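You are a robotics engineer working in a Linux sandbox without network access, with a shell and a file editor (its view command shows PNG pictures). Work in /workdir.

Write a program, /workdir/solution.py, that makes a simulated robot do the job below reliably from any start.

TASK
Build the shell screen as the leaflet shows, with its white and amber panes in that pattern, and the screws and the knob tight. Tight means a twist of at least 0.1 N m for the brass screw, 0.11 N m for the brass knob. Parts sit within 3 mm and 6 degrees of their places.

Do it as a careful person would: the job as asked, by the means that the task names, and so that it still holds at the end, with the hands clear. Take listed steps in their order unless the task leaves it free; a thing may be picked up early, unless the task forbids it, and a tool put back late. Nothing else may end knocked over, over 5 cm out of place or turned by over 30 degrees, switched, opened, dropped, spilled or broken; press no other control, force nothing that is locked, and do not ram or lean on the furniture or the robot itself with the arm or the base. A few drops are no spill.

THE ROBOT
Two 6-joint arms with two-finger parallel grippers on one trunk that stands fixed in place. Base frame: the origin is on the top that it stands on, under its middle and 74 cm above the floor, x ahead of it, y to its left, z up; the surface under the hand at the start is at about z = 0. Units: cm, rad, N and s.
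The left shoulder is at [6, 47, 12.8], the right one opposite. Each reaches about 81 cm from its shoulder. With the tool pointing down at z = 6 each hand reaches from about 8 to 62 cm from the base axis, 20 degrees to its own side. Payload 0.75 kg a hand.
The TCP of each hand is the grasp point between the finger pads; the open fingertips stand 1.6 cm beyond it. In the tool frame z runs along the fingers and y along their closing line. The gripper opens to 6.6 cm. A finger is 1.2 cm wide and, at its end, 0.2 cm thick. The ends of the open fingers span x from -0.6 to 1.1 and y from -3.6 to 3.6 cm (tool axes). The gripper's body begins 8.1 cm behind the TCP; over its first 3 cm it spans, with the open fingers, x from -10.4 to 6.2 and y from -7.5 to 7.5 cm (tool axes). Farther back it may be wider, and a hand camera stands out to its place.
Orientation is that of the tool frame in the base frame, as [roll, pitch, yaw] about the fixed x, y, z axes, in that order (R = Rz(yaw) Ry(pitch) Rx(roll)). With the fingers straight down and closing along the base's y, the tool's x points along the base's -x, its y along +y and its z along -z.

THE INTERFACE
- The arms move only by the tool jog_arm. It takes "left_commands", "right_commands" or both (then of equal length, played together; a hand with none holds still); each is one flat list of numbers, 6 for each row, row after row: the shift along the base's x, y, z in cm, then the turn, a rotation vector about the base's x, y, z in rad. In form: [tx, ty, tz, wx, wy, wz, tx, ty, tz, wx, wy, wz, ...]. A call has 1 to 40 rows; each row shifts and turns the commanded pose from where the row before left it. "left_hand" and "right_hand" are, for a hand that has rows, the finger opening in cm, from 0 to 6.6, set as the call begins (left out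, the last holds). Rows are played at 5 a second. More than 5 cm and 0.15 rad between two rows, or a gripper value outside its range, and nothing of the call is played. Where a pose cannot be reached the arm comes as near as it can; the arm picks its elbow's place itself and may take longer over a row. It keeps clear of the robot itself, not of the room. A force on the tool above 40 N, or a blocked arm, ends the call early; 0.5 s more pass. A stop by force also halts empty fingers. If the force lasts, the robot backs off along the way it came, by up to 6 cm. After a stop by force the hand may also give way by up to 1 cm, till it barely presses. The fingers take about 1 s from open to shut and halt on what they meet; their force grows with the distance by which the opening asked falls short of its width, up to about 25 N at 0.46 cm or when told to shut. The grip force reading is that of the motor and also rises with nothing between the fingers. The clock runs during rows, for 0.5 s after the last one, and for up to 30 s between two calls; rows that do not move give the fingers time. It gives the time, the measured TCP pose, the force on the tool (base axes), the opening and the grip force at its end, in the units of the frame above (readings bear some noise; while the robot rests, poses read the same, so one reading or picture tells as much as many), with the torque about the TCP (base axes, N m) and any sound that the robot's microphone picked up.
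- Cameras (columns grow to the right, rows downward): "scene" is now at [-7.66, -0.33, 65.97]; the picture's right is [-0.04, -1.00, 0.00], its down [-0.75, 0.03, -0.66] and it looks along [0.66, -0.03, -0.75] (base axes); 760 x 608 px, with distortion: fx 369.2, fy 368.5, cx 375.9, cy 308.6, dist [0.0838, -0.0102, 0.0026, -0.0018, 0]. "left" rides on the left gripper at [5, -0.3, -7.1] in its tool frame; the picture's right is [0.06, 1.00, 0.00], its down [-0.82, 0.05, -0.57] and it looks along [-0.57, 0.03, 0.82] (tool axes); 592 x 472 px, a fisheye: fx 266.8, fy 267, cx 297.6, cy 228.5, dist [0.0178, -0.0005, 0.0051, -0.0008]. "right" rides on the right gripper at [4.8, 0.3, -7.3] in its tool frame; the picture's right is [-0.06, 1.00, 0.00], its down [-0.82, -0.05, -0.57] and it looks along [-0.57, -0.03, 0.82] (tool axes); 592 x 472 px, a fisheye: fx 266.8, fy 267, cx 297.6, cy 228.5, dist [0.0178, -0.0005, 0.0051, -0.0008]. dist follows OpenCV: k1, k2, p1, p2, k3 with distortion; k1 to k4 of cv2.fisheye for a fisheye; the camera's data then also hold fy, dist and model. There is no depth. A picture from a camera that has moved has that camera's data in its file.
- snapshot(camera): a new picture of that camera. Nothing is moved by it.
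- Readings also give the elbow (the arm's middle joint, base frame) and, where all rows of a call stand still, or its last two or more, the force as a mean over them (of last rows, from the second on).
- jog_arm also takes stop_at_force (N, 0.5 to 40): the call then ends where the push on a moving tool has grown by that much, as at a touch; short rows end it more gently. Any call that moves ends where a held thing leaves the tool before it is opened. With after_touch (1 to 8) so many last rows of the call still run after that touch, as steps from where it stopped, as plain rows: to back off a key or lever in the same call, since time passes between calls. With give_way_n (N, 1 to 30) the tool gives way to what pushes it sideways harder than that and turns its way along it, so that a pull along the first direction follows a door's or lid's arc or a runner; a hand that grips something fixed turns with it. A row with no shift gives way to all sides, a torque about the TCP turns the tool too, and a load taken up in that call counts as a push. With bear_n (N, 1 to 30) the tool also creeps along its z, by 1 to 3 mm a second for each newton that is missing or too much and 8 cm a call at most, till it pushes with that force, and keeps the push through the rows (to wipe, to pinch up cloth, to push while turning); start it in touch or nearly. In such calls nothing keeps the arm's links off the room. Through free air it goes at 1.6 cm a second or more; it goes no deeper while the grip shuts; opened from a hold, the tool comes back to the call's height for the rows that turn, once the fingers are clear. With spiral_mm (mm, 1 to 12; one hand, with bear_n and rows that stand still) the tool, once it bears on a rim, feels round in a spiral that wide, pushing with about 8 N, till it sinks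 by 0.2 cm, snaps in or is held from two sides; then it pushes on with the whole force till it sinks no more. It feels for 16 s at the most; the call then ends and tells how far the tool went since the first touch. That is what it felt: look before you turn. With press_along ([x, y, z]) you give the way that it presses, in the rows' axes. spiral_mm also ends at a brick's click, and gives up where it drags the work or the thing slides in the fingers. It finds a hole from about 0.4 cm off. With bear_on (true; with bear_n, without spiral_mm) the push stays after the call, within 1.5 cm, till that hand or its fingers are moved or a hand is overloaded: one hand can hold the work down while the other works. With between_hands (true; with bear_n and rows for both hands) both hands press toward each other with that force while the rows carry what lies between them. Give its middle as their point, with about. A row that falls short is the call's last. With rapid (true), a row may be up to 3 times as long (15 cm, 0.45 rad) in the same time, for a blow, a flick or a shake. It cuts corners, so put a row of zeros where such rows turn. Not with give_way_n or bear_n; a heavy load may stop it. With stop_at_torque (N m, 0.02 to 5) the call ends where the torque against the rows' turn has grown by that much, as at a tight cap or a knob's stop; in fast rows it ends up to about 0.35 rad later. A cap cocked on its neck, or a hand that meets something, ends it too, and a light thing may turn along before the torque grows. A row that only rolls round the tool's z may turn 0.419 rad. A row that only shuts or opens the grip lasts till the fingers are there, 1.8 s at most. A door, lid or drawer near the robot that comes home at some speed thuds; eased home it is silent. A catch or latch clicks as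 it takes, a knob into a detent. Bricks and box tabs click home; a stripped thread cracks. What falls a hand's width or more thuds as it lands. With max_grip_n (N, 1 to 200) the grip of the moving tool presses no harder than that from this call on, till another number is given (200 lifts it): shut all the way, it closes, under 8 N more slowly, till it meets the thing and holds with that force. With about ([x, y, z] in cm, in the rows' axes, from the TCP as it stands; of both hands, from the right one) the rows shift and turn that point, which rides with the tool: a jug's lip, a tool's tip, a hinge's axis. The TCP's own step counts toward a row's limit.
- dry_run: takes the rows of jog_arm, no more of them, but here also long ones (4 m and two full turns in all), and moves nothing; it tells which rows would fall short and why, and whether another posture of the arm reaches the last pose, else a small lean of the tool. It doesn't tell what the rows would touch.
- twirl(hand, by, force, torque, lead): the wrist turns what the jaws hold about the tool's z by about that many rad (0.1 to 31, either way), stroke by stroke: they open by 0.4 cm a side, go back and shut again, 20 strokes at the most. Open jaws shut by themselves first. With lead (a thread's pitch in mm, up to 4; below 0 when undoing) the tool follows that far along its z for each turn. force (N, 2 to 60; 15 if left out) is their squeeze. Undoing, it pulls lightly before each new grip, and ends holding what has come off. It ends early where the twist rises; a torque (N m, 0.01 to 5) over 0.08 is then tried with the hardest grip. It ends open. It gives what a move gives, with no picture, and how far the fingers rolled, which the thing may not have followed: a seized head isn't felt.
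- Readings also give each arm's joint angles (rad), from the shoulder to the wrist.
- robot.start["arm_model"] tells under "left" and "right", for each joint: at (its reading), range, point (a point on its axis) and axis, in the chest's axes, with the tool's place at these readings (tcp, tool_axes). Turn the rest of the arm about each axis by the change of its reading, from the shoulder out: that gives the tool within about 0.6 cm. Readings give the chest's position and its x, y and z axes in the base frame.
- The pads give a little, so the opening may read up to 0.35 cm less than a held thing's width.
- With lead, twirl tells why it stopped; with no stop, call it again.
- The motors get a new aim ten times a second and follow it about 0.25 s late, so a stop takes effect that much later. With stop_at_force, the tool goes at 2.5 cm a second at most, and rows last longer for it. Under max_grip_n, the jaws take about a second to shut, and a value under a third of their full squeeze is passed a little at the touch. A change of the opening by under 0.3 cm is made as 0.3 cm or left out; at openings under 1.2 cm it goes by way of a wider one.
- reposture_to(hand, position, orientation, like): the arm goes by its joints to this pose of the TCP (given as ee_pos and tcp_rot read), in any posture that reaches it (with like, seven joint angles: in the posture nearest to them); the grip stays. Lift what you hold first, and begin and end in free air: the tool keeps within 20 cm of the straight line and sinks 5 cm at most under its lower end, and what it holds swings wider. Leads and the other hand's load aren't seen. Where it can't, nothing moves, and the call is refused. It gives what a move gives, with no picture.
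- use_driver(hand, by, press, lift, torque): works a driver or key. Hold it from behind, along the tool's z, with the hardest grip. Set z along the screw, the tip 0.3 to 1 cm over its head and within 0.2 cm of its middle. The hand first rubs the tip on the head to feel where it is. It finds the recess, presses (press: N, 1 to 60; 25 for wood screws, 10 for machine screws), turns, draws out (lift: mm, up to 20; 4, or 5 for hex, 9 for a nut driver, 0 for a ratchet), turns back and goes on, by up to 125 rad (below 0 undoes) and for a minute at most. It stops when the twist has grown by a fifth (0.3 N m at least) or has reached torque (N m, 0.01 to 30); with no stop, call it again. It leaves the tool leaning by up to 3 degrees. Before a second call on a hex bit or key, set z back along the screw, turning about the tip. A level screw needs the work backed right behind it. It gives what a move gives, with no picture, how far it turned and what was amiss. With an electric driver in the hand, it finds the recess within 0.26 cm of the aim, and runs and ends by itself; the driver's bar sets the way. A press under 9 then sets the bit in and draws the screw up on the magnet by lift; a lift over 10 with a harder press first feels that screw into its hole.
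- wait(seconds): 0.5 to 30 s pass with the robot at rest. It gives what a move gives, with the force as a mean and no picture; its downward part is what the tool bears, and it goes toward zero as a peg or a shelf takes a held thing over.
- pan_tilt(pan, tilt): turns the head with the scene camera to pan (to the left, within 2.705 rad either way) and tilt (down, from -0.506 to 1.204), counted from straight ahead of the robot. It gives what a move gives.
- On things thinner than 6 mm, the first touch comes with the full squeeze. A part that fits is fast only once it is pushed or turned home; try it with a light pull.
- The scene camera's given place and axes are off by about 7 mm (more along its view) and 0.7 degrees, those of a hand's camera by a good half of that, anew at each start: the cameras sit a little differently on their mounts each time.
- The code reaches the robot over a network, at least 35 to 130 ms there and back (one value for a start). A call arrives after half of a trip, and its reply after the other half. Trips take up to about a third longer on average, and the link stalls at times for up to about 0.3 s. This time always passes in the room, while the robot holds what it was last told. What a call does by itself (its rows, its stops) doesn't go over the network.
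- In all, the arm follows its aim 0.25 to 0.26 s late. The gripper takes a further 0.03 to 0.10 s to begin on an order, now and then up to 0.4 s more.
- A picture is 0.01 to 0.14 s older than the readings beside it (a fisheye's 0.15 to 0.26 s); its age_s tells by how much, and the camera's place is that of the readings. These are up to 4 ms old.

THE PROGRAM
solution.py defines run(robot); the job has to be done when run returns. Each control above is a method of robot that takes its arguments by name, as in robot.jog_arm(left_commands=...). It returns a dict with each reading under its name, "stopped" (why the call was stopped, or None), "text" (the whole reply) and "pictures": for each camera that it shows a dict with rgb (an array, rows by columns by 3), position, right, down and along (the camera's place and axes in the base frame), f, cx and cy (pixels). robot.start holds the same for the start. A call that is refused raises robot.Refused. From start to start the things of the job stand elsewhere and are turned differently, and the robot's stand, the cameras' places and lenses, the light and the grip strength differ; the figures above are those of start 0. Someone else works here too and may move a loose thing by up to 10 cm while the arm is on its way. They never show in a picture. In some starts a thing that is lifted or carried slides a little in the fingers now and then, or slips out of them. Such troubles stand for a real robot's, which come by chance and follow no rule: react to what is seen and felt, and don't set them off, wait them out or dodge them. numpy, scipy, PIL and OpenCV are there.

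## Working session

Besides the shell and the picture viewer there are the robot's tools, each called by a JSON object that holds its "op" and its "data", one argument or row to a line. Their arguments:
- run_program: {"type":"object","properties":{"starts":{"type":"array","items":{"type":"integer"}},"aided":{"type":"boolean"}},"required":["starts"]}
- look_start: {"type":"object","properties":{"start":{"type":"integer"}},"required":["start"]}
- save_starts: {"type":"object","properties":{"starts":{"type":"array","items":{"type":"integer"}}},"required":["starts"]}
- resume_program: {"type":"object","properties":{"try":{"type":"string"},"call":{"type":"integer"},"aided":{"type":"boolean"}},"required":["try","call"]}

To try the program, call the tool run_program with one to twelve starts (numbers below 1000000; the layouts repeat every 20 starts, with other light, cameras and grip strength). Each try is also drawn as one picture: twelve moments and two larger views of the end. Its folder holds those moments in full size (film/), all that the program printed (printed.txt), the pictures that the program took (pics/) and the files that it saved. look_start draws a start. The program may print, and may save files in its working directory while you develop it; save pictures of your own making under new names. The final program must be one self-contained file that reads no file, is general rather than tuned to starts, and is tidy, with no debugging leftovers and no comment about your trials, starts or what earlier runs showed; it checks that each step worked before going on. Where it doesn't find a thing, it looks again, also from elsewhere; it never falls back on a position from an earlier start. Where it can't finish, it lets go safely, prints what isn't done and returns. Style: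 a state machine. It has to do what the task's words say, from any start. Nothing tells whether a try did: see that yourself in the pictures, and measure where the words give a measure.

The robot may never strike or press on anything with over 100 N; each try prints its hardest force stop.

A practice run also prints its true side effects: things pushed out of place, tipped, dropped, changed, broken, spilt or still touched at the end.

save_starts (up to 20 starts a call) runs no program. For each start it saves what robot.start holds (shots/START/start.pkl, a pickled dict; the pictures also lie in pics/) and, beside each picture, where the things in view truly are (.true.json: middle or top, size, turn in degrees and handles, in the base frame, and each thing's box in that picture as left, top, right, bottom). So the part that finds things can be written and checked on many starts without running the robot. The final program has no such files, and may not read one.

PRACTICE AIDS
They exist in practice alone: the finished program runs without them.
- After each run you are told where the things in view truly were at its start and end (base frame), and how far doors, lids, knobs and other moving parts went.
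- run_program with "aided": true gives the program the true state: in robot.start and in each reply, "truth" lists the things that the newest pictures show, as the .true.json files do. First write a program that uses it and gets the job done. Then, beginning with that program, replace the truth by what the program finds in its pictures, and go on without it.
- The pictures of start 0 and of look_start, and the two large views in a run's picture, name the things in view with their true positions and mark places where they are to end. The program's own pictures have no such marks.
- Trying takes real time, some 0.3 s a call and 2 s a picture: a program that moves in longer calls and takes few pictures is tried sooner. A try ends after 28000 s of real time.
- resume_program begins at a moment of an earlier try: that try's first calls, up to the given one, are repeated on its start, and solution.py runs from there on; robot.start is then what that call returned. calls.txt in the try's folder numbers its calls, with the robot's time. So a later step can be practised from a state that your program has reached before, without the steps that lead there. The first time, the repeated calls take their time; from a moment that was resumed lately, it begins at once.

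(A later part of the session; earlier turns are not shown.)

```bash
cd /workdir && cat src/c_arm.py
```

```text
# ---------------------------------------------------------------------------------------------
# Arms
# ---------------------------------------------------------------------------------------------

JOINTS = [0, 1, 3, 4, 5, 6]
WAIST, SHOULDER, ELBOW, FOREARM, WRIST, ROLL = range(6)
WIDE_OPEN = 6.6
FULL_GRIP = 200
ROLL_RANGE = 2.85


class Kinematics:
    """An arm's chain of joints, from the model that the robot gives."""

    LEAST_ELBOW = 0.33

    def __init__(self, model, chest):
        self.rest = np.array(model["at"])[JOINTS]
        self.limits = np.array(model["range"])[JOINTS] + [0.08, -0.08]
        self.limits[2, 0] = self.LEAST_ELBOW
        self.points = np.array(model["point"])[JOINTS] + chest
        axes = np.array(model["axis"])[JOINTS]
        self.axes = axes / np.linalg.norm(axes, axis=1, keepdims=True)
        self.tool = pose(*np.add(model["tcp"], chest))
        self.tool[:3, :3] = Rotation.from_matrix(np.transpose(model["tool_axes"])).as_matrix()

    def forward(self, joints):
        """The tool's pose, and the joints' twists in base axes as columns."""
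        chain, twists = np.eye(4), []
        turns = Rotation.from_rotvec(self.axes * (joints - self.rest)[:, None]).as_matrix()
        for point, axis, turn in zip(self.points, self.axes, turns):
            link = np.eye(4)
            link[:3, :3], link[:3, 3] = turn, point - turn @ point
            twists.append(np.r_[carry(chain, point), chain[:3, :3] @ axis])
            chain = chain @ link
        points, axes = np.hsplit(np.array(twists), 2)
        return chain @ self.tool, np.c_[np.cross(points, axes), axes].T

    def solve(self, goal, seed):
        """The joint angles near a seed that come closest to a pose."""
        joints, weights = np.array(seed, float), np.array([1, 1, 1, 20, 20, 20])
        for _ in range(40):
            tool, twists = self.forward(joints)
            miss = gap(goal, tool) * weights
            if np.abs(miss).max() < 1e-3:
                break
            jacobian = adjoint(pose(*-tool[:3, 3])) @ twists * weights[:, None]
            step = np.linalg.solve(jacobian.T @ jacobian + 0.05 * np.eye(6), jacobian.T @ miss)
            joints += step * min(1, 0.3 / np.abs(step).max())
        return joints

    def reaches(self, goal):
        joints = wrap(self.solve(goal, self.rest))
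        within = np.all((joints > self.limits[:, 0]) & (joints < self.limits[:, 1]))
        return within and np.abs(gap(goal, self.forward(joints)[0])).max() < 0.02


class Arm:
    """Moves one arm to true poses. It allows for the joints' offsets, sag and friction."""

    SLACK = np.array([0.6, 1.5, 1.5, 1, 1, 2]) * 1e-3
    LEARNING = 0.4

    def __init__(self, robot, side):
        start = robot.start
        self.robot, self.side = robot, side
        self.sign = 1 if side == "left" else -1
        self.shoulder = np.array([6, 47 * self.sign])
        self.chain = Kinematics(start["arm_model"][side], start["chest position"])
        self._read(start)
        self.aim = self.chain.forward(self.joints - self._sag_and_friction(self.joints)[0])[0]
        self.learning = self.LEARNING
        self.offsets = np.zeros(6)
        self.mount = self.given_mount = inverse(self.tool) @ camera_pose(start["pictures"][side])

    def _read(self, reply):
        read = pose(*reply[f"{self.side}_ee_pos"])
        read[:3, :3] = Rotation.from_euler("xyz", reply[f"{self.side}_tcp_rot"]).as_matrix()
        self.joints = self.chain.solve(read, np.array(reply[f"{self.side}_joint angles"])[JOINTS])
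        self.width = reply[f"{self.side}_gripper_width"]

    @property
    def tool(self):
        """Where the tool truly is."""
        return self.chain.forward(self.joints + self.offsets)[0]

    def bearing(self, place):
        """The direction from the shoulder to a place."""
        return np.arctan2(*(place[:2, 3] - self.shoulder)[::-1])

    def leaning(self, goal, point=(0, 0, 0)):
        """A pose, leant outwards about a point of the tool as far as it takes to come within reach."""
        pivot = pose(*carry(goal, point), self.bearing(goal))
        leant = (pivot @ twist([0, 0, 0, 0, -lean, 0]) @ inverse(pivot) @ goal for lean in np.arange(0, 0.15, 0.015))
        return next(filter(self.chain.reaches, leant), goal)

    def _jog(self, aims, width=None, **options):
        """Plays aims, one a row. Tells whether the robot stopped early, and so aims at where it is."""
        rows = list(map(gap, aims, [self.aim, *aims]))
        if width is not None:
            options[f"{self.side}_hand"] = float(width)
        reply = self.robot.jog_arm(**{f"{self.side}_commands": np.ravel(rows).tolist()}, **options)
        self._read(reply)
        self.aim = aims[-1]
        if reply["stopped"]:
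            self.aim, self.learning = self.chain.forward(self.joints)[0], 1
        if "out of reach" in reply["text"]:
            self.learning = 1
            raise Trouble(f"the {self.side} arm fell short")
        return reply["stopped"]

    def _sag_and_friction(self, joints):
        """How far each joint hangs from its aim in a posture, and how far it trails when it moves."""
        lever = np.linalg.norm(self.chain.forward(joints)[0][:2, 3] - self.shoulder)
        return np.array([[0, 0.5 * lever, 12, 0, 0, 0], [2.2, 5 + 0.29 * lever, 5.2, 1.8, 3.7, 2.6]]) * 1e-3

    def _play(self, postures, width=None, touching=False):
        """Plays joint readings, one a row. At the end the lead is taken off, or the joints would creep on."""
        resting, joints, ways, aims = self.chain.solve(self.aim, self.joints), self.joints, np.zeros(6), []
        for posture in postures:
            moving = np.abs(posture - joints) > self.SLACK
            ways = np.where(moving, np.sign(posture - joints), ways)
            joints = np.where(moving, posture, joints)
            sag, friction = self._sag_and_friction(joints)
            resting = np.where(ways == 0, resting, joints - sag)
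            aims.append(resting + ways * friction)
        aims += [aims[-1]] * (3 if width is None else max(3, 5 - len(aims))) + [resting]
        aims = [self.aim] + [self.chain.forward(aim)[0] for aim in aims]
        rows = []
        for start, row in zip(aims, map(gap, aims[1:], aims)):
            parts = int(max(np.linalg.norm(row[:3]) / 4.8, np.linalg.norm(row[3:]) / 0.145)) + 1
            rows += [nudged(start, row * (part + 1) / parts) for part in range(parts)]
        for first in range(0, len(rows), 40):
            if why := self._jog(rows[first:first + 40], width):
                raise Trouble(f"the {self.side} arm was stopped: {why}")
        if not touching:
            self.aim = self.chain.forward(resting - self.learning * (joints - self.joints) * (ways != 0))[0]
            self.learning = self.LEARNING

    def follow(self, path, **options):
        """Plays true poses, one a row. The option touching says that something may hold the tool back."""
        postures = list(itertools.accumulate(path, lambda seed, goal: self.chain.solve(goal, seed),
                                             initial=self.joints + self.offsets))
        if np.abs(gap(path[-1], self.chain.forward(postures[-1])[0])).max() > 0.05:
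            raise Trouble(f"the {self.side} arm cannot reach that far")
        self._play(postures[1:] - self.offsets, **options)

    def _slopes(self, point):
        """Where a point of the tool is, and how each joint moves it."""
        tool, twists = self.chain.forward(self.joints + self.offsets)
        here = carry(tool, point)
        return here, (adjoint(pose(*-here)) @ twists)[:3]

    def line_up(self, point, target, height, tolerance=0.06):
        """Brings a point of the tool so high over a target that the shoulder alone lets it down there.

        The elbow, which sticks and slips the most, stays still. Tells how many nudges it took.
        """
        for nudges in range(8):
            here, slopes = self._slopes(point)
            change = np.zeros(6)
            change[[WAIST, SHOULDER, WRIST]] = np.linalg.solve(slopes[:, [WAIST, SHOULDER, WRIST]], target - here)
            change[SHOULDER] += height / slopes[2, SHOULDER]
            change *= np.linalg.norm(slopes * change, axis=0) > np.array([1, 4, 0, 0, 1, 0]) * tolerance
            if not change.any():
                break
            self._play([self.joints + change])
        return nudges

    def dip(self, depth):
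        """Lets the tool down, or up, by the shoulder alone."""
        change = np.eye(6)[SHOULDER] * -depth / self._slopes((0, 0, 0))[1][2, SHOULDER]
        self._play([self.joints + share * change for share in np.linspace(0.25, 1, 4)], touching=depth > 0)

    def _glide(self, start, goal, step):
        """Poses on the straight way to a goal, with a soft start and end. The wrist never winds up."""
        first, last = (np.r_[end[:3, 3], untwist(pose(yaw=-self.bearing(end)) @ end @ DOWNWARD)[3:]]
                       for end in (start, goal))
        turn = max(np.linalg.norm((last - first)[3:]), np.linalg.norm(gap(goal, start)[3:]))
        count = int(np.ceil(1.25 * max(np.linalg.norm((last - first)[:3]) / step, turn / 0.13) + 0.01))
        speeds = np.minimum(np.minimum(np.arange(1, count + 1), np.arange(count, 0, -1)), 1 + count / 5)
        for six in first + np.outer(np.cumsum(speeds) / speeds.sum(), last - first):
            yield pose(*six[:3], self.bearing(twist(six))) @ twist([0, 0, 0, *six[3:]]) @ DOWNWARD

    def move(self, *goals, step=3.0, **options):
        legs = zip((self.tool, *goals), goals)
        self.follow([target for start, goal in legs for target in self._glide(start, goal, step)], **options)

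    def settle(self, goal, point=(0, 0, 0), sideways=0.08, upward=0.3):
        """Nudges the tool until a point of it is this near to its place in the goal."""
        for _ in range(5):
            miss = carry(goal, point) - carry(self.tool, point)
            turn = np.linalg.norm(gap(goal, self.tool)[3:])
            if np.hypot(*miss[:2]) < sideways and abs(miss[2]) < upward and turn < 0.02:
                return
            self.move(goal, step=0.6)

    def grip(self, width, force=FULL_GRIP):
        self._jog([self.aim] * 7, width, max_grip_n=force)

    def roll(self, to, step, point=(0, 0, 0), **options):
        """Rolls the wrist to an angle, about a point of the tool. Tells whether a twist stopped it."""
        angles = np.linspace(0, to - self.joints[ROLL], min(40, int(abs(to - self.joints[ROLL]) / step) + 1) + 1)
        why = self._jog([self.aim @ pose(*point, angle) @ inverse(pose(*point)) for angle in angles[1:]], **options)
        if why and "torque" not in why:
            raise Trouble(f"the {self.side} arm was stopped: {why}")
        return bool(why)

    def snapshot(self):
        picture = self.robot.snapshot(camera=self.side)["pictures"][self.side]
        self.joints = self.chain.solve(camera_pose(picture) @ inverse(self.given_mount), self.joints)
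        return View(picture, self.tool @ self.mount)

    def hide_fingers(self, view):
        for hull in FINGER_HULLS:
            for side in (1, -1):
                view.hide(carry(self.tool, (hull + [0, self.width / 2, 0]) * [1, side, 1]))

    def look(self):
        """A view from the hand, without its own fingers."""
        view = self.snapshot()
        self.hide_fingers(view)
        return view

    def fit_fingers(self, covariance):
        """Corrects the camera's place on the hand by the fingers' outline. Gives the fit of the tool."""
        view, tool = self.snapshot(), self.tool
        corners = [(FINGER_OUTLINE + [0, self.width / 2, 0]) * [1, side, 1] for side in (1, -1)]
        strewn = [(a + share * (b - a), side * (b - a) / np.linalg.norm(b - a))
                  for side, finger in zip((1, -1), corners)
                  for a, b, count in zip(finger, finger[1:], (14, 20, 10, 50))
                  for share in np.linspace(0.06, 0.94, count)]
        points, tangents = map(np.array, zip(*strewn))
        edges = Outline(points, tangents, view.across(tool, points, tangents)[1],
                        np.tile([BLACK, NOTHING], (len(points), 1)), np.zeros((len(points), 2)),
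                        np.ones(len(points), bool))
        rough = align_colours(view, list(silhouettes(view, edges, [BLACK])), tool, covariance)
        found = align_edges(view, edges, rough, tool, covariance)
        if found.score > 0.6:
            self.mount = inverse(found.pose) @ view.camera
        return found


class Calibration:
    """A Kalman filter over the arms' joint offsets, the three cameras' mounts and the frame's pose."""

    BLOCKS = {"left": 0, "right": 12, "scene": 24, "frame": 30}
    JOINT_ERRORS = np.array([0.025, 0.015, 0.02, 0.055, 0.04, 0.04])

    def __init__(self, robot, arms):
        self.robot, self.arms = robot, arms
        for arm in arms.values():
            arm.offsets, arm.mount = np.zeros(6), arm.given_mount
        self.head = camera_pose(robot.start["pictures"]["scene"])
        self.frame = np.eye(4)
        arm_doubt = spread(*self.JOINT_ERRORS, *np.zeros(6))
        self.doubt = block_diag(arm_doubt, arm_doubt, spread(0.5, 0.5, 0.8, 0.012, 0.012, 0.012), np.zeros((6, 6)))

    def _block(self, name, skip=0):
        return slice(self.BLOCKS[name] + skip, self.BLOCKS[name] + skip + 6)

    def _reset(self, block, covariance):
        self.doubt[block, :] = self.doubt[:, block] = 0
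        self.doubt[block, block] = covariance

    def set_mount(self, arm, covariance):
        """Takes over the doubt that the fit of an arm's fingers has left."""
        to_camera = adjoint(inverse(arm.mount))
        self._reset(self._block(arm.side, 6), to_camera @ covariance @ to_camera.T)

    def set_frame(self, place, shift, turn):
        """The frame stands flat on the table, within about this shift and turn of a place."""
        self.frame = pose(*place[:2, 3], 0, heading(place))
        self._reset(self._block("frame"), spread(shift, shift, 0.02, 0.001, 0.001, turn))

    def loosen_frame(self, shift, turn):
        """The frame may have been nudged by about this much."""
        self.doubt[self._block("frame"), self._block("frame")] += spread(shift, shift, 0, 0, 0, turn)

    def turn_frame_round(self):
        """Swaps the names of the frame's two like ends."""
        self.frame = self.frame @ HALF_TURN
        swap = block_diag(np.eye(self.BLOCKS["frame"]), adjoint(HALF_TURN))
        self.doubt = swap @ self.doubt @ swap.T

    def overview(self):
        return View(self.robot.snapshot(camera="scene")["pictures"]["scene"], self.head)

    def sight_frame(self, view, shape, arm=None, others=(), least_score=0.6):
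        """Fits the frame in a view of the head or of an arm. A good fit corrects everything."""
        effects = np.zeros((6, len(self.doubt)))
        if arm is None:
            effects[:, self._block("scene")] = adjoint(view.camera)
        else:
            joints = self._block(arm.side)
            self.doubt[joints, joints] += spread(*0.025 * self.JOINT_ERRORS)
            effects[:, joints] = arm.chain.forward(arm.joints + arm.offsets)[1]
            effects[:, self._block(arm.side, 6)] = adjoint(view.camera)
        effects = -adjoint(inverse(self.frame)) @ effects
        effects[:, self._block("frame")] = np.eye(6)
        prior = effects @ self.doubt @ effects.T + spread(0.01, 0.01, 0.01, 0.0005, 0.0005, 0.0005)
        found = fit(view, shape, self.frame, prior, others)
        if found.score < least_score:
            return False
        gain = self.doubt @ effects.T @ np.linalg.inv(prior)
        self.doubt -= gain @ (prior - found.covariance) @ gain.T
        seen = inverse(view.camera) @ found.pose
        for _ in range(3):
            self._correct(gain @ untwist(inverse(self.frame) @ view.camera @ seen))
            view.camera = self.head if arm is None else arm.tool @ arm.mount
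        return True

    def _correct(self, change):
        """Applies a change. The filter is linear, so a large one leaves some doubt behind."""
        for arm in self.arms.values():
            arm.offsets = arm.offsets + change[self._block(arm.side)]
            arm.mount = arm.mount @ twist(change[self._block(arm.side, 6)])
        self.head = self.head @ twist(change[self._block("scene")])
        self.frame = self.frame @ twist(change[self._block("frame")])
        self.doubt += spread(*0.08 * change)
```

```bash
cd /workdir && cat src/d_job.py
```

```text
# ---------------------------------------------------------------------------------------------
# The parts and the leaflet's steps
# ---------------------------------------------------------------------------------------------

# What a search looks for, and the places on it where parts may stand.
Stand = namedtuple("Stand", "footprint pieces places")
# hold: the TCP's height over the part's foot. thickness: its size between the fingers.
# entry: the height of its foot where it first meets the screen. twist: N m that make it tight.
Kind = namedtuple("Kind", "name side pieces stand hold thickness entry twist", defaults=[None])
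Step = namedtuple("Step", "kind seat")

RAIL_FOOT = 16.15
RAIL_TOP = RAIL_FOOT + RAIL_HEIGHT
ON_RACK = Stand(Footprint(23.2, 7.85, 1.5, PINE), RACK, [pose(x, 0, 0, np.pi / 2) for x in range(-10, 11, 4)])

GROOVED_POST = Kind("post", "left", POST,
                    Stand(Footprint(3.7, 4, 1.9, PINE), HOLDER, [pose(z=0.08), pose(z=0.08, yaw=np.pi / 2)]),
                    14.7, 1.6, BASE_TOP)
WHITE_PANE = Kind("white pane", "left", pane(WHITE), ON_RACK, 6.4, 0.25, POST_TOP)
AMBER_PANE = Kind("amber pane", "left", pane(AMBER), ON_RACK, 6.4, 0.25, POST_TOP)
CROSS_BAR = Kind("cross bar", "right", BAR, Stand(Footprint(5.4, 1.4, 1.55, WOOD), [], [pose()]),
                 2.1, 1.15, POST_TOP)
TOP_RAIL = Kind("top rail", "right", RAIL, Stand(Footprint(24.1, 2.5, 1.7, WOOD), [], [pose()]),
                2.05, 2.5, POST_TOP)
BRASS_SCREW = Kind("screw", "right", SCREW, Stand(Footprint(6.6, 2.8, 0.9, PINE), BLOCK, [pose(-1.745), pose(1.745)]),
                   3.15, 1.08, RAIL_TOP, 0.1)
BRASS_KNOB = Kind("knob", "right", KNOB, Stand(Footprint(2.4, 2.4, 2.0, BRASS), [], [pose()]),
                  2.0, 2.56, RAIL_FOOT + STUD_TOP, 0.11)


def across_bays(kinds, height):
    return [Step(kind, pose(x, 0, height)) for kind, x in zip(kinds, (-BAY, 0, BAY))]


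LEAFLET = [Step(GROOVED_POST, pose(x, 0, BASE_TOP - TENON)) for x in (-BAY / 2, BAY / 2)]
LEAFLET += across_bays([WHITE_PANE, AMBER_PANE, WHITE_PANE], 2.93)
LEAFLET += across_bays([CROSS_BAR] * 3, 8.98)
LEAFLET += across_bays([AMBER_PANE, WHITE_PANE, AMBER_PANE], 10.55)
LEAFLET += [Step(TOP_RAIL, pose(z=RAIL_FOOT))]
LEAFLET += [Step(BRASS_SCREW, pose(x, 0, RAIL_TOP - SHANK)) for x in (-SCREW_HOLE, SCREW_HOLE)]
LEAFLET += [Step(BRASS_KNOB, pose(z=RAIL_TOP))]


# ---------------------------------------------------------------------------------------------
# The job
# ---------------------------------------------------------------------------------------------

State = Enum("State", "CALIBRATE PARK FIND GRASP CARRY INSERT FASTEN CHECK RECOVER FINISH DONE")

PAD_MIDDLE = 0.35
NEAR_END = np.array([12.5, 0.0])
SWING = 0.2
TOW_HEIGHT = 14.5
CLEAR_HEIGHT = 23.0
LOWEST_IN_BAY = 13.2


def tow_path(frame, post, goal):
    """Poses of the frame as its end post (at x = post) is drawn to a point and the other end trails.

    A long tow keeps some pull on the frame, which takes the trailing end away from the trays.
    """
    path, point, yaw = [], carry(frame, (post, 0, 0))[:2], heading(frame)
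    outward = np.pi * (post < 0)
    while (distance := np.linalg.norm(goal - point)) > 0.05:
        off_axis = wrap(np.arctan2(*(goal - point)[::-1]) - yaw - outward)
        if distance > 13:
            off_axis = np.clip(off_axis, -1.3, 1.3)
        point = point + min(0.8, distance) * direction(yaw + outward + off_axis)
        yaw += min(0.8, distance) * np.sin(off_axis) / (2 * END_POST)
        path.append(pose(*point, 0, yaw) @ pose(-post))
    return path


class Job:
    """The state machine. Each state's method does its work and gives the next state."""

    def __init__(self, robot):
        self.robot = robot
        self.arms = {side: Arm(robot, side) for side in ("left", "right")}
        self.world = Calibration(robot, self.arms)
        self.screen = Shape(FRAME)
        self.done = 0
        self.part = None
        self.held = None
        self.held_doubt = None

    def run(self, state=State.CALIBRATE):
        while state is not State.DONE:
            state = getattr(self, state.name.lower())()

    @property
    def step(self):
        return LEAFLET[self.done]

    @property
    def kind(self):
        return self.step.kind

    @property
    def arm(self):
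        return self.arms[self.kind.side]

    @property
    def helper(self):
        return next(arm for arm in self.arms.values() if arm is not self.arm)

    @property
    def seat(self):
        return self.world.frame @ self.step.seat

    # ----- Ways through the room

    def travel(self, arm, goal, height=CLEAR_HEIGHT, **options):
        """Up, across and down."""
        ends = [raised(end, max(0, height - end[2, 3])) for end in (arm.tool, goal)]
        arm.move(*ends, goal, **options)

    def withdraw(self, arm):
        """Parks an arm where it is out of the other's way and out of the head's view."""
        rest = hand(22, 31 * arm.sign, 26, -0.6 * arm.sign)
        if np.linalg.norm(gap(rest, arm.tool)[:3]) > 2:
            self.travel(arm, rest, width=WIDE_OPEN)

    # ----- The frame

    def find_frame(self):
        view = self.world.overview()
        for guess in search(view, Footprint(24.5, 9.2, 2.9, WOOD), 0, (8, 52, -24, 24), 2):
            self.world.set_frame(guess, 0.5, 0.04)
            if self.world.sight_frame(view, self.screen):
                return
        raise Trouble("the frame is not to be seen")

    def sight_frame(self, arm):
        if not self.world.sight_frame(arm.look(), self.screen, arm):
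            raise Trouble("the frame is not where it was")

    def calibrate(self):
        for arm in self.arms.values():
            self.travel(arm, hand(10, 22 * arm.sign, 6, 0, -0.4))
            covariance = spread(0.35, 0.35, 0.35, 0.008, 0.008, 0.008)
            for width in (WIDE_OPEN, 2):
                arm.grip(width)
                covariance = arm.fit_fingers(covariance).covariance
            self.world.set_mount(arm, covariance)
            self.withdraw(arm)
        self.find_frame()
        for arm in self.arms.values():
            middle = self.world.frame[:2, 3]
            ahead = np.arctan2(*(middle - arm.shoulder)[::-1])
            for turn, distance, tilt, height in ((0.5, 18, 0.45, 22), (0, 12, 0.1, 23), (-0.5, 18, 0.3, 27)):
                yaw = ahead + turn * arm.sign
                arm.move(hand(*(middle - distance * direction(yaw)), height, yaw, tilt))
                self.sight_frame(arm)
            self.withdraw(arm)
        return State.PARK

    def tow_reach(self, arm, post, goal, poses):
        """As much of a tow as an arm can do, with all these poses (in the frame's axes) in reach."""
        way = [self.world.frame, *tow_path(self.world.frame, post, goal)]
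        return list(itertools.takewhile(lambda frame: all(arm.reaches(frame @ each) for each in poses), way))

    def tow(self, post, goal):
        """Draws the end post at x = post towards a point, with the arm and the grip that get farthest."""
        plans = [(arm, hand(post, 0, TOW_HEIGHT, 0, tilt), hand(post - 15 * tilt, 0, 20, 0, 1.6 * tilt))
                 for tilt in (0, 0.15, 0.3) for arm in self.arms.values()]
        arm, grip, over = max(plans, key=lambda plan: len(self.tow_reach(plan[0], post, goal, plan[1:])))
        self.travel(arm, self.world.frame @ over, height=20, width=5)
        self.sight_frame(arm)
        way = [frame @ grip for frame in self.tow_reach(arm, post, goal, (grip, over))]
        if not way:
            raise Trouble("the frame is out of reach")
        arm.move(raised(way[0], 1.5), way[0])
        arm.settle(way[0], sideways=0.15)
        arm.grip(0)
        if not 1.2 < arm.width < 1.9:
            raise Trouble("the fingers missed the frame's post")
        arm.follow(way, touching=True)
        self.world.set_frame(arm.tool @ inverse(grip), 0.6, 0.06)
        arm.grip(5)
        arm.move(self.world.frame @ over)
        self.sight_frame(arm)
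        self.withdraw(arm)

    def park(self):
        """Brings the frame close, with its far end on the side of the arm that is to work."""
        for _ in range(6):
            near, far = carry(self.world.frame, [(-END_POST, 0, 0), (END_POST, 0, 0)])[:, :2]
            far_goal = near + 2 * END_POST * direction(SWING * self.arm.sign - near[1] / (2 * END_POST))
            if self.done == 0 and np.linalg.norm(far - NEAR_END) < np.linalg.norm(near - NEAR_END):
                self.world.turn_frame_round()
            elif np.linalg.norm(near - NEAR_END) > 1.6:
                self.tow(-END_POST, NEAR_END)
            elif np.linalg.norm(far - far_goal) > 1.0:
                self.tow(END_POST, far_goal)
            else:
                return State.FIND
        raise Trouble("the frame would not go where the arms reach it")

    # ----- Fetching a part

    def grasp_pose(self, place):
        """The hand's pose for a part that lies or is to sit at a place."""
        return place @ hand(PAD_MIDDLE * (self.kind.twist is None), 0, self.kind.hold)

    def facing(self, place):
        """The same place, turned as the part's symmetry allows so that the arm takes it best."""
        ahead = np.arctan2(*(place[:2, 3] - self.arm.shoulder)[::-1])
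        if self.kind.twist:
            return pose(*place[:3, 3], ahead)
        return place @ HALF_TURN if np.cos(heading(place) - ahead) < 0 else place

    def candidates(self, view):
        """Where a view shows parts of the wanted kind, with their stands, the likeliest first."""
        stand, shape = self.kind.stand, Shape(self.kind.pieces)
        for corners, _ in (slab(12.5, 5, 0, BASE_TOP), slab(12.1, 1.3, 0, 21)):
            view.hide(carry(self.world.frame, corners))
        area = (8, 54, *sorted((5 * self.arm.sign, 54 * self.arm.sign)))
        found = []
        for rough in search(view, stand.footprint, TRAY_FLOOR, area, 5):
            others = []
            covariance = spread(0.4, 0.4, 0.05, 0.01, 0.01, 0.06)
            if stand.pieces:
                rough = fit(view, Shape(stand.pieces), rough, covariance).pose
                others, covariance = [(Shape(stand.pieces), rough)], spread(0.2, 0.2, 0.05, 0.01, 0.01, 0.04)
            fits = [fit(view, shape, rough @ place, covariance, others) for place in stand.places]
            found += [(each.score, each.pose, others) for each in fits if each.score > 0.4]
        return sorted(found, key=lambda each: -each[0])

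    def find(self):
        shape = Shape(self.kind.pieces)
        found = self.candidates(self.world.overview())
        if self.kind is GROOVED_POST:
            found.sort(key=lambda each: (each[0] < 0.6, round(each[1][0, 3] / 5)))
        for _, guess, others in found[:4]:
            guess = self.facing(guess)
            self.travel(self.arm, raised(self.grasp_pose(guess), 6), width=self.kind.thickness + 3)
            close = fit(self.arm.look(), shape, guess, spread(0.4, 0.4, 0.08, 0.01, 0.01, 0.08), others)
            if close.score > 0.5:
                self.part, self.others = self.facing(close.pose), others
                return State.GRASP
        raise Trouble(f"no {self.kind.name} is to be found")

    def slip_doubt(self):
        """How a part may have shifted in the fingers, as a covariance in its own axes."""
        to_part = adjoint(inverse(self.held) @ pose(z=1))
        return to_part @ spread(0.12, 0.03, 0.1, 0.015, 0.03, 0.01) @ to_part.T

    def sight_held(self, view, doubt):
        """Fits the part in the fingers. Gives the doubt that is left."""
        found = fit(view, Shape(self.kind.pieces), self.arm.tool @ self.held, doubt, [(self.screen, self.world.frame)])
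        if found.score < 0.4:
            return doubt
        self.held = inverse(self.arm.tool) @ found.pose
        return found.covariance + spread(0.03, 0.03, 0.08, 0.002, 0.002, 0.004)

    def grasp(self):
        arm, kind = self.arm, self.kind
        arm.move(raised(self.grasp_pose(self.part), 3), width=kind.thickness + 2)
        close = fit(arm.look(), Shape(kind.pieces), self.part, spread(0.2, 0.2, 0.08, 0.01, 0.01, 0.03), self.others)
        if close.score < 0.5:
            raise Trouble(f"the {kind.name} is gone")
        self.part = pose(*close.pose[:3, 3], heading(close.pose))
        goal = self.grasp_pose(self.part)
        arm.move(raised(goal, 0.8), step=1)
        arm.move(goal, step=0.6)
        arm.settle(goal, sideways=0.1, upward=0.15)
        taken = inverse(self.part) @ arm.tool
        arm.grip(0)
        if not kind.thickness - 0.4 < arm.width < kind.thickness + 0.2:
            raise Trouble(f"the fingers missed the {kind.name}")
        self.held = inverse(hand(taken[0, 3], 0, taken[2, 3]))
        arm.move(raised(arm.tool, 4), step=1)
        self.sight_held(arm.look(), self.slip_doubt())
        return State.CARRY

    # ----- Fitting a part

    def over_seat(self, height, shift=(0, 0)):
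        """The hand's pose that holds the part over its seat, with its foot at a height."""
        return self.seat @ pose(*shift, height - self.step.seat[2, 3]) @ inverse(self.held)

    def foot(self):
        """Where the held part's foot is, in the axes of its seat, with its height over the table."""
        return (inverse(self.seat) @ self.arm.tool @ self.held)[:3, 3] + [0, 0, self.step.seat[2, 3]]

    def watch(self, height):
        """Puts the idle hand where it sees the screen from the side, about the seat and this height."""
        sign = self.helper.sign
        along = np.clip(self.step.seat[0, 3], -BAY, BAY)
        goal = self.world.frame @ hand(along, 16 * sign, max(13, height + 6), -sign * np.pi / 2, 0.65)
        if np.linalg.norm(gap(goal, self.helper.tool)[:3]) > 1:
            self.helper.move(goal)

    def sight_both(self, arms):
        """Finds the held part and the screen in the views of these hands."""
        doubt = self.slip_doubt()
        self.world.loosen_frame(0.05, 0.004)
        for arm in arms:
            view = arm.look()
            self.arm.hide_fingers(view)
            part = (Shape(self.kind.pieces), self.arm.tool @ self.held)
            if not self.world.sight_frame(view, self.screen, arm, [part]):
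                print("no frame")
            doubt = self.sight_held(view, doubt)
            print("   seen", arm.side, self.foot(), np.degrees(untwist(inverse(self.seat) @ self.arm.tool @ self.held)[3:]))

    def carry(self):
        arm, kind = self.arm, self.kind
        self.watch(kind.entry)
        hover = self.over_seat(kind.entry + 1.6)
        if kind is GROOVED_POST:
            beside = self.over_seat(kind.entry + 1.6, (0, 8))
            self.travel(arm, beside, height=hover[2, 3])
            arm.move(hover)
        else:
            self.travel(arm, hover, height=hover[2, 3] + 0.8)
        self.sight_both([arm, self.helper])
        return State.INSERT

    def peck(self, shift):
        """Lines the part up over its seat and lets it down a little. Tells whether it went in."""
        arm, kind = self.arm, self.kind
        target = self.over_seat(kind.entry + 0.5, shift)
        if np.linalg.norm(gap(target, arm.tool)[3:]) > 0.012 or self.foot()[2] > kind.entry + 1:
            arm.move(target, step=0.6)
        for look in (True, False):
            foot = self.held[:3, 3]
            n = arm.line_up(foot, carry(self.over_seat(kind.entry, shift), foot), 0.5)
            print("   lined up", n, self.foot())
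            if look:
                self.sight_both([arm, self.helper])
        arm.dip(self.foot()[2] - kind.entry + 0.7)
        print("   dipped", self.foot(), self.robot.last[arm.side + "_ft_force"])
        self.sight_both([arm, self.helper])
        return self.foot()[2] < kind.entry - 0.3

    def insert(self):
        arm, kind = self.arm, self.kind
        for shift in [(0, 0)] * 3 + [0.08 * direction(k * np.pi / 2) for k in range(4)]:
            if self.peck(shift):
                break
            arm.dip(-0.7)
        else:
            raise Trouble(f"the {kind.name} would not go in")
        if kind.twist:
            return State.FASTEN
        lowest = self.step.seat[2, 3] - 0.6
        if kind is not GROOVED_POST:
            lowest = max(lowest, LOWEST_IN_BAY - kind.hold)
        arm.move(self.over_seat(lowest), step=0.8, touching=True)
        print("   down", self.foot())
        self.sight_both([self.helper])
        arm.grip(kind.thickness + 1.5)
        arm.move(raised(arm.tool, max(3, 21 - arm.tool[2, 3])), step=1.5)
        return State.CHECK

    def fasten(self):
        arm, kind = self.arm, self.kind
        arm.move(self.over_seat(self.step.seat[2, 3] + 0.1), step=0.4, touching=True)
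        self.sight_both([arm, self.helper])
        self.withdraw(self.helper)
        for _ in range(2):
            arm.twirl(by=20, torque=2 * kind.twist, lead=1.0)
            print(H(arm.tool), self.foot())
            arm.look()
            if "no stop" not in self.robot.last["text"]:
                break
        arm.move(raised(arm.tool, 4), step=1.5)
        return State.CHECK

    def check(self):
        arm, kind = self.arm, self.kind
        self.withdraw(arm)
        self.watch(self.step.seat[2, 3] + 3)
        view = self.helper.look()
        self.world.loosen_frame(0.1, 0.008)
        self.world.sight_frame(view, self.screen, self.helper)
        found = fit(view, Shape(kind.pieces), self.seat, spread(0.1, 0.05, 0.4, 0.01, 0.02, 0.01),
                    [(self.screen, self.world.frame)])
        print("CHECK", kind.name, found.score, untwist(inverse(self.seat) @ found.pose))
        helper = self.helper
        self.done += 1
        built = [piece for step in LEAFLET[:self.done] for piece in moved(step.kind.pieces, step.seat)]
        self.screen = Shape(FRAME + [p for p in built if p[1] == WOOD], [p for p in built if p[1] != WOOD])
        if self.done == len(LEAFLET) or self.arm is helper:
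            self.withdraw(helper)
        return State.PARK if self.done < len(LEAFLET) else State.DONE


def run(robot):
    Job(robot).run()
```

```bash
cd /workdir && cat build.py && for f in dev x2 x3 x4 x5; do echo "#### $f"; cat src/$f.py; done
```

```text
#!/usr/bin/env python3
"""build.py [-u UNTIL] [-r RUN CALL] [-x extra.py] [-f]"""
import argparse,pickle,base64,zlib,glob
p=argparse.ArgumentParser();p.add_argument('-u',type=int,default=99);p.add_argument('-r',nargs=2);p.add_argument('-x');p.add_argument('-f',action='store_true');a=p.parse_args()
rd=lambda f:open('/workdir/src/'+f).read()
s='\n\n'.join(rd(f).rstrip('\n')+'\n' for f in ['a_base.py','b_vision.py','c_arm.py','d_job.py'])
if not a.f:
    res=None
    if a.r:
        st=pickle.load(open(glob.glob(f'/workdir/runs/{a.r[0]}*/states.pkl')[0],'rb')); n,b=st[int(a.r[1])]
        res=(int(a.r[1]),n,base64.b64encode(zlib.compress(b)).decode()); print('resume at',n)
    s+=rd('dev.py')+f'_UNTIL = {a.u}\n_RESUME = {res!r}\n'+rd('x2.py')+(rd(a.x) if a.x else '')
open('/workdir/solution.py','w').write(s); compile(s,'solution.py','exec')
#### dev


# ============================ DEV ONLY ============================
import pickle as _pk, time as _time, traceback as _tb, base64 as _b64, zlib as _zl
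np.set_printoptions(precision=2, suppress=True, linewidth=200)
_LOG = []; _TRUTH = {}; _N = [0]; _FITS = []; _T0 = _time.time()
def P(m):
    e = Rotation.from_matrix(m[:3, :3]).as_euler('xyz', degrees=True)
    return f"({m[0,3]:.2f},{m[1,3]:.2f},{m[2,3]:.2f}|{e[0]:.1f},{e[1]:.1f},{e[2]:.1f})"
def H(m): return P(m @ DOWNWARD)
def D(d): return f"[{d[0]:.2f} {d[1]:.2f} {d[2]:.2f}|{np.degrees(d[3]):.1f} {np.degrees(d[4]):.1f} {np.degrees(d[5]):.1f}]"
class _Spy:
    def __init__(s, robot): s._r = robot; s.start = robot.start; s.Refused = robot.Refused; s.last = robot.start
    def __getattr__(s, name):
        f = getattr(s._r, name)
        def call(**kw):
            r = f(**kw); _N[0] += 1
            if name != 'snapshot' and name != 'dry_run':
                s.last = r
                extra = [l for l in r['text'].split('\n') if not l.startswith(('left', 'right', 'time_s', 'chest', 'head pan'))]
                if extra or r['stopped']: print('   #%d' % _N[0], name, 'STOP' if r['stopped'] else '', r['stopped'] or '', ' / '.join(extra)[:700])
            if r.get('truth'): _TRUTH['t'] = r['truth']
            return r
        return call
_fit0, _align0, _view0, _follow0 = fit, align_edges, View.__init__, Arm.follow
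def _vinit(s, picture, camera):
    _view0(s, picture, camera); s.n = _N[0]; s.picture = picture; s.marks = []; _FITS.append(s)
View.__init__ = _vinit
def align_edges(view, edges, place, guess, covariance):
    f = _align0(view, edges, place, guess, covariance)
    view.marks.append((view.project(carry(guess, edges.points)), view.project(carry(f.pose, edges.points)), f.score))
    return f
def fit(view, shape, guess, covariance, others=()):
    f = _fit0(view, shape, guess, covariance, others)
    name = next((k for k, v in globals().items() if v is shape.pieces), None) or getattr(shape, 'name', len(shape.pieces))
    if view.fisheye or _VERB: print(f'   #{view.n} fit {name} score {f.score:.2f} at {P(f.pose)} moved {D(untwist(inverse(guess) @ f.pose))} sd {D(np.sqrt(np.diag(f.covariance)))}')
    _LOG.append(dict(n=view.n, camera=view.camera.copy(), hidden=np.packbits(view.hidden), name=name, shape=(shape.pieces, getattr(shape, 'cover', ())), guess=guess, cov=covariance, others=[(s.pieces, getattr(s, 'cover', ()), p) for s, p in others], pose=f.pose, score=f.score))
    return f
_shape0 = Shape.__init__
def _sinit(s, pieces, cover=()): _shape0(s, pieces, cover); s.cover = cover
Shape.__init__ = _sinit
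_VERB = 0
def _follow(s, path, **kw):
    try: _follow0(s, path, **kw)
    finally:
        r = s.robot.last
        print(f"   #{_N[0]} {s.side} -> {H(path[-1])} err {D(gap(s.tool, path[-1]))} F {r[s.side + '_ft_force']} w {s.width} {'T' if kw.get('touching') else ''}")
Arm.follow = _follow
def _dump():
    pics = {}
    for v in _FITS:
        pics[v.n] = dict(v.picture, rgb=cv2.imencode('.png', v.picture['rgb'])[1], marks=v.marks, camera=v.camera)
    _pk.dump((pics, _LOG), open('fits.pkl', 'wb'))
    print('calls', _N[0], 'real', round(_time.time() - _T0))
#### x2
def _state(job):
    for a in job.arms.values(): a.robot = None
    r = job.robot; job.robot = job.world.robot = None
    cls = (Job, Arm, Calibration, Kinematics, Shape)
    def enc(o):
        if isinstance(o, cls): return ('obj', type(o).__name__, {k: enc(v) for k, v in vars(o).items() if not (type(o) is Calibration and k == 'arms')})
        if isinstance(o, dict): return {k: enc(v) for k, v in o.items()}
        if type(o) in (list, tuple): return type(o)(enc(v) for v in o)
        if isinstance(o, Enum): return ('enum', o.name)
        return o
    b = _pk.dumps(enc(job))
    job.robot = job.world.robot = r
    for a in job.arms.values(): a.robot = r
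    return b
def _restore(b, robot):
    def dec(o):
        if type(o) is tuple and o and isinstance(o[0], str) and o[0] == 'obj':
            x = object.__new__(globals()[o[1]]); x.__dict__.update({k: dec(v) for k, v in o[2].items()}); return x
        if type(o) is tuple and o and isinstance(o[0], str) and o[0] == 'enum': return State[o[1]]
        if isinstance(o, dict): return {k: dec(v) for k, v in o.items()}
        if type(o) in (list, tuple): return type(o)(dec(v) for v in o)
        return o
    job = dec(_pk.loads(b)); job.robot = job.world.robot = robot; job.world.arms = job.arms
    for a in job.arms.values(): a.robot = robot
    return job
_STATES = {}
def _wrap_state(name):
    f = getattr(Job, name)
    def g(job):
        if job.done >= _UNTIL: return State.DONE
        _STATES[_N[0]] = (name, _state(job))
        print(f'== #{_N[0]} t={job.robot.last["time_s"]:.0f} {name.upper()} step {job.done} {LEAFLET[min(job.done, len(LEAFLET) - 1)].kind.name} frame {P(job.world.frame)}')
        return f(job)
    setattr(Job, name, g)
for _s in State:
    if hasattr(Job, _s.name.lower()): _wrap_state(_s.name.lower())
def run(robot):
    robot = _Spy(robot)
    try:
        if _RESUME:
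            _N[0], name, b = _RESUME
            job = _restore(_zl.decompress(_b64.b64decode(b)), robot)
            _after_resume(job)
            job.run(State[name.upper()])
        else: Job(robot).run()
    except Exception: _tb.print_exc(file=__import__('sys').stdout)
    _pk.dump(_STATES, open('states.pkl', 'wb'))
    _dump()
def _after_resume(job): pass
#### x3
def _tr(name):
    return [(t['centre'], t['size'], t['yaw'], t['tilt']) for t in _TRUTH.get('t', []) if name in t['name']][:1]
def _own(s, name='screw'):
    arm = s.arm
    s.world.loosen_frame(0.08, 0.008)
    s.world.sight_frame(arm.look(), s.screen, arm)
    print('   TRUTH', _tr(name))
def _after_resume(job):
    _N[0] = 687
    for a in job.arms.values(): a._read(job.robot.start); a._guess_aim()
    job.world.set_frame(pose(23.8, -2.75, 0, np.radians(-8.3)), .2, .02)
def _rep(s, tag):
    r = s.robot.last; arm = s.arm
    ax = Rotation.from_euler('xyz', r['right_tcp_rot']).as_matrix()[:, 2]
    print(tag, r['time_s'], H(arm.tool), 'Tz %.3f' % -(ax @ r['right_torque']), 'F', r['right_ft_force'], 'w', arm.width, r['right_grip_force'], 'roll', r['right_joint angles'][-1])
def _roll(s, by, step, **kw):
    arm = s.arm
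    n = max(1, int(round(abs(by) / step))); ax = arm.aim[:3, 2]
    q0 = arm.joints[-1]
    r = arm._jog([np.r_[0, 0, 0, ax * by / n]] * n, **kw)
    arm.aim = arm.aim @ pose(yaw=by)
    if r['stopped']: arm._guess_aim()
    _rep(s, '  ROLL %s %s rolled %.3f' % (by, kw, arm.joints[-1] - q0))
    return r
def _tz(s):
    r = s.robot.last
    return -Rotation.from_euler('xyz', r['right_tcp_rot']).as_matrix()[:, 2] @ r['right_torque']
def _after_resume(job): pass
HELD = np.array([[0.9986, -0.0534, 0.0017, -0.0965], [-0.0534, -0.9975, 0.0464, -0.3311], [-0.0008, -0.0464, -0.9989, 6.33], [0.0, 0.0, 0.0, 1.0]])
def _turn(s, by, step, tip, **kw):
    arm = s.arm
    n = max(1, int(round(abs(by) / step))); q0 = arm.joints[-1]
    aims = [arm.aim @ pose(*tip) @ pose(yaw=by * k / n) @ pose(*-tip) for k in range(n + 1)]
    r = arm._jog(list(map(gap, aims[1:], aims)), **kw)
    arm.aim = aims[-1]
    if r['stopped']: arm._guess_aim()
    _rep(s, '  TURN %s %s rolled %.3f tip %s' % (by, kw, arm.joints[-1] - q0, carry(arm.tool, tip)))
    return r
def _fasten(s):
    arm = s.arm; tip = HELD[:3, 3]
    target = carry(s.world.frame, (-SCREW_HOLE, 0, RAIL_TOP + .47))
    _turn(s, -2.0, .14, tip)
    arm.line_up(tip, target, .5)
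    arm.dip(carry(arm.tool, tip)[2] - target[2] + 1.0); _rep(s, 'PRESS %s' % carry(arm.tool, tip))
    s.helper.look(); print(_tr('screw'))
    for k in range(9):
        r = _turn(s, .5, .1, tip, stop_at_torque=.15)
        s.helper.look(); print(_tr('screw'), _tr('frame'))
        if r['stopped'] or _tz(s) > .2: break
    _rep(s, 'END')
    arm.dip(-1.5); s.helper.look(); print(_tr('screw'), _tr('frame'))
    arm.look(); print(_tr('screw'), _tr('driver'))
    return State.DONE
Job.fasten = _fasten
_wrap_state('fasten')
#### x4
def _tr(name):
    return [(t['centre'], t['size'], t['yaw'], t['tilt']) for t in _TRUTH.get('t', []) if name in t['name']][:1]
def _own(s, name='screw'):
    arm = s.arm
    s.world.loosen_frame(0.08, 0.008)
    s.world.sight_frame(arm.look(), s.screen, arm)
    print('   TRUTH', _tr(name))
def _after_resume(job):
    _N[0] = 687
    for a in job.arms.values(): a._read(job.robot.start); a._guess_aim()
    job.world.set_frame(pose(23.8, -2.75, 0, np.radians(-8.3)), .2, .02)
def _rep(s, tag):
    r = s.robot.last; arm = s.arm
    ax = Rotation.from_euler('xyz', r['right_tcp_rot']).as_matrix()[:, 2]
    print(tag, r['time_s'], H(arm.tool), 'Tz %.3f' % -(ax @ r['right_torque']), 'F', r['right_ft_force'], 'w', arm.width, r['right_grip_force'], 'roll', r['right_joint angles'][-1])
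def _roll(s, by, step, **kw):
    arm = s.arm
    n = max(1, int(round(abs(by) / step))); ax = arm.aim[:3, 2]
    q0 = arm.joints[-1]
    r = arm._jog([np.r_[0, 0, 0, ax * by / n]] * n, **kw)
    arm.aim = arm.aim @ pose(yaw=by)
    if r['stopped']: arm._guess_aim()
    _rep(s, '  ROLL %s %s rolled %.3f' % (by, kw, arm.joints[-1] - q0))
    return r
def _tz(s):
    r = s.robot.last
    return -Rotation.from_euler('xyz', r['right_tcp_rot']).as_matrix()[:, 2] @ r['right_torque']
#### x5
def _tr(name):
    return [(t['centre'], t['size'], t['yaw'], t['tilt']) for t in _TRUTH.get('t', []) if name in t['name']][:1]
def _own(s, name='screw'):
    arm = s.arm
    s.world.loosen_frame(0.08, 0.008)
    s.world.sight_frame(arm.look(), s.screen, arm)
    print('   TRUTH', _tr(name))
def _after_resume(job):
    _N[0] = 687
    for a in job.arms.values(): a._read(job.robot.start); a._guess_aim()
    job.world.set_frame(pose(23.8, -2.75, 0, np.radians(-8.3)), .2, .02)
def _rep(s, tag):
    r = s.robot.last; arm = s.arm
    ax = Rotation.from_euler('xyz', r['right_tcp_rot']).as_matrix()[:, 2]
    print(tag, r['time_s'], H(arm.tool), 'Tz %.3f' % -(ax @ r['right_torque']), 'F', r['right_ft_force'], 'w', arm.width, r['right_grip_force'], 'roll', r['right_joint angles'][-1])
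def _roll(s, by, step, **kw):
    arm = s.arm
    n = max(1, int(round(abs(by) / step))); ax = arm.aim[:3, 2]
    q0 = arm.joints[-1]
    r = arm._jog([np.r_[0, 0, 0, ax * by / n]] * n, **kw)
    arm.aim = arm.aim @ pose(yaw=by)
    if r['stopped']: arm._guess_aim()
    _rep(s, '  ROLL %s %s rolled %.3f' % (by, kw, arm.joints[-1] - q0))
    return r
def _tz(s):
    r = s.robot.last
    return -Rotation.from_euler('xyz', r['right_tcp_rot']).as_matrix()[:, 2] @ r['right_torque']
LYING = pose(6.9, 0, 1.0) @ twist([0,0,0,0,-np.pi/2+.09,0])
_PD = Shape(moved(DRIVER, pose(z=-6.9)))
def _held(s, view, held, cov, tag):
    f = fit(view, _PD, s.arm.tool @ held @ pose(z=6.9), cov)
    h = inverse(s.arm.tool) @ f.pose @ pose(z=-6.9)
    print(tag, 'score %.2f' % f.score, 'tip', h[:3, 3], 'off %.1f side %.1f' % (np.degrees(np.arctan2(-h[0,2],-h[2,2])), np.degrees(h[1,2])), 'at6.9', carry(h, (0, 0, 6.9)), _tr('driver'))
    return h, f.covariance
def _fasten(s):
    arm = s.arm
    _own(s)
    arm.move(raised(arm.tool, 5))
    s.withdraw(arm)
    lying = Shape(moved(DRIVER, LYING))
    part = pose(26.6, -35.4, .4, np.radians(-9))
    grip = hand(-0.2, 0, 1.85, np.pi - 1e-3)
    s.travel(arm, raised(part @ grip, 4), width=6.6)
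    part = fit(arm.look(), lying, part, spread(.3,.3,.15,.01,.01,.08)).pose
    part = pose(*part[:3, 3], heading(part))
    arm.move(raised(part @ grip, .8), step=1)
    arm.move(part @ grip, step=.6); arm.settle(part @ grip, sideways=.1, upward=.15)
    held = inverse(arm.tool) @ part @ LYING
    arm.grip(0); _rep(s, 'GRIP')
    arm.move(raised(arm.tool, 5), step=1)
    held, _ = _held(s, arm.look(), held, spread(.1,.1,.2,.02,.05,.001), 'LIFTED')
    yaw = np.radians(146); spot = np.array([24, -26, .4])
    offs = lambda h: np.arctan2(-h[0, 2], -h[2, 2])
    def stand(held, tilt, z):
        G = carry(held, (0, 0, 6.9)); h = hand(0, 0, 0, yaw, tilt)
        return pose(*(spot + [0, 0, 6.9 + z] - h[:3, :3] @ G)) @ h
    tilt = offs(held)
    arm.move(raised(arm.tool, 6), stand(held, tilt, 3), stand(held, tilt, 1))
    arm.grip(0, max_grip_n=12); _rep(s, 'light')
    arm.move(stand(held, tilt, -.3), step=.4, touching=True); _rep(s, 'on')
    spot[:2] = (arm.tool @ held)[:2, 3]
    for k in range(6):
        goal = max(0, tilt - .5)
        arm.follow([stand(held, t, -.45) for t in np.linspace(tilt, goal, 10 if tilt else 3)], touching=True); _rep(s, 'pivot')
        tilt = goal
        guess = held @ pose(z=6.9) @ twist([0, 0, 0, 0, tilt - offs(held), 0]) @ pose(z=-6.9)
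        held, _ = _held(s, arm.look(), guess, spread(.15,.05,.3,.02,.1,.001), 'PIVOT')
        print('   tip at', (arm.tool @ held)[:3, 3])
        spot[:2] = (arm.tool @ held)[:2, 3]
        if abs(offs(held)) < .015: break
    arm.grip(0, max_grip_n=200); _rep(s, 'firm')
    arm.move(raised(arm.tool, 3), step=1)
    held, _ = _held(s, arm.look(), held, spread(.15,.05,.2,.02,.04,.001), 'UP')
    s.watch(RAIL_TOP)
    for yaw in (3.14, 1.57, 0):
        g = s.world.frame @ hand(-SCREW_HOLE, 0, 26.3, yaw - .001)
        s.travel(arm, g, height=28) if yaw > 3 else arm.move(g)
        v = arm.look()
        s.world.sight_frame(v, s.screen, arm, [(Shape(DRIVER), arm.tool @ held)])
        h, c = _held(s, v, held, spread(.15,.05,.2,.02,.04,.001), 'OWN')
        v = s.helper.look()
        s.world.sight_frame(v, s.screen, s.helper)
        arm.hide_fingers(v)
        h, c = _held(s, v, h, c + spread(.1,.1,.1,.01,.01,.001), 'SIDE %.1f' % yaw)
    held = h
    target = carry(s.world.frame, (-SCREW_HOLE, 0, RAIL_TOP + .47))
    g = s.world.frame @ hand(); g[:3, 3] = target + [0, 0, .6] - g[:3, :3] @ held[:3, 3]
    arm.move(g, step=.6)
    arm.line_up(held[:3, 3], target, .55)
    print('tip', (arm.tool @ held)[:3, 3], target, _N[0]); _rep(s, 'READY'); s.helper.look()
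    _STATES['held'] = held; _STATES[_N[0]] = ('fasten', _state(s))
    r = s.robot.use_driver(hand='right', by=6, press=10, lift=4, torque=0.2); arm._read(r); arm._guess_aim()
    _rep(s, 'USED'); s.helper.look(); _held(s, arm.look(), held, spread(.15,.05,.2,.02,.04,.001), 'AFTER'); print(_tr('screw'))
    return State.DONE
Job.fasten = _fasten
_wrap_state('fasten')
```

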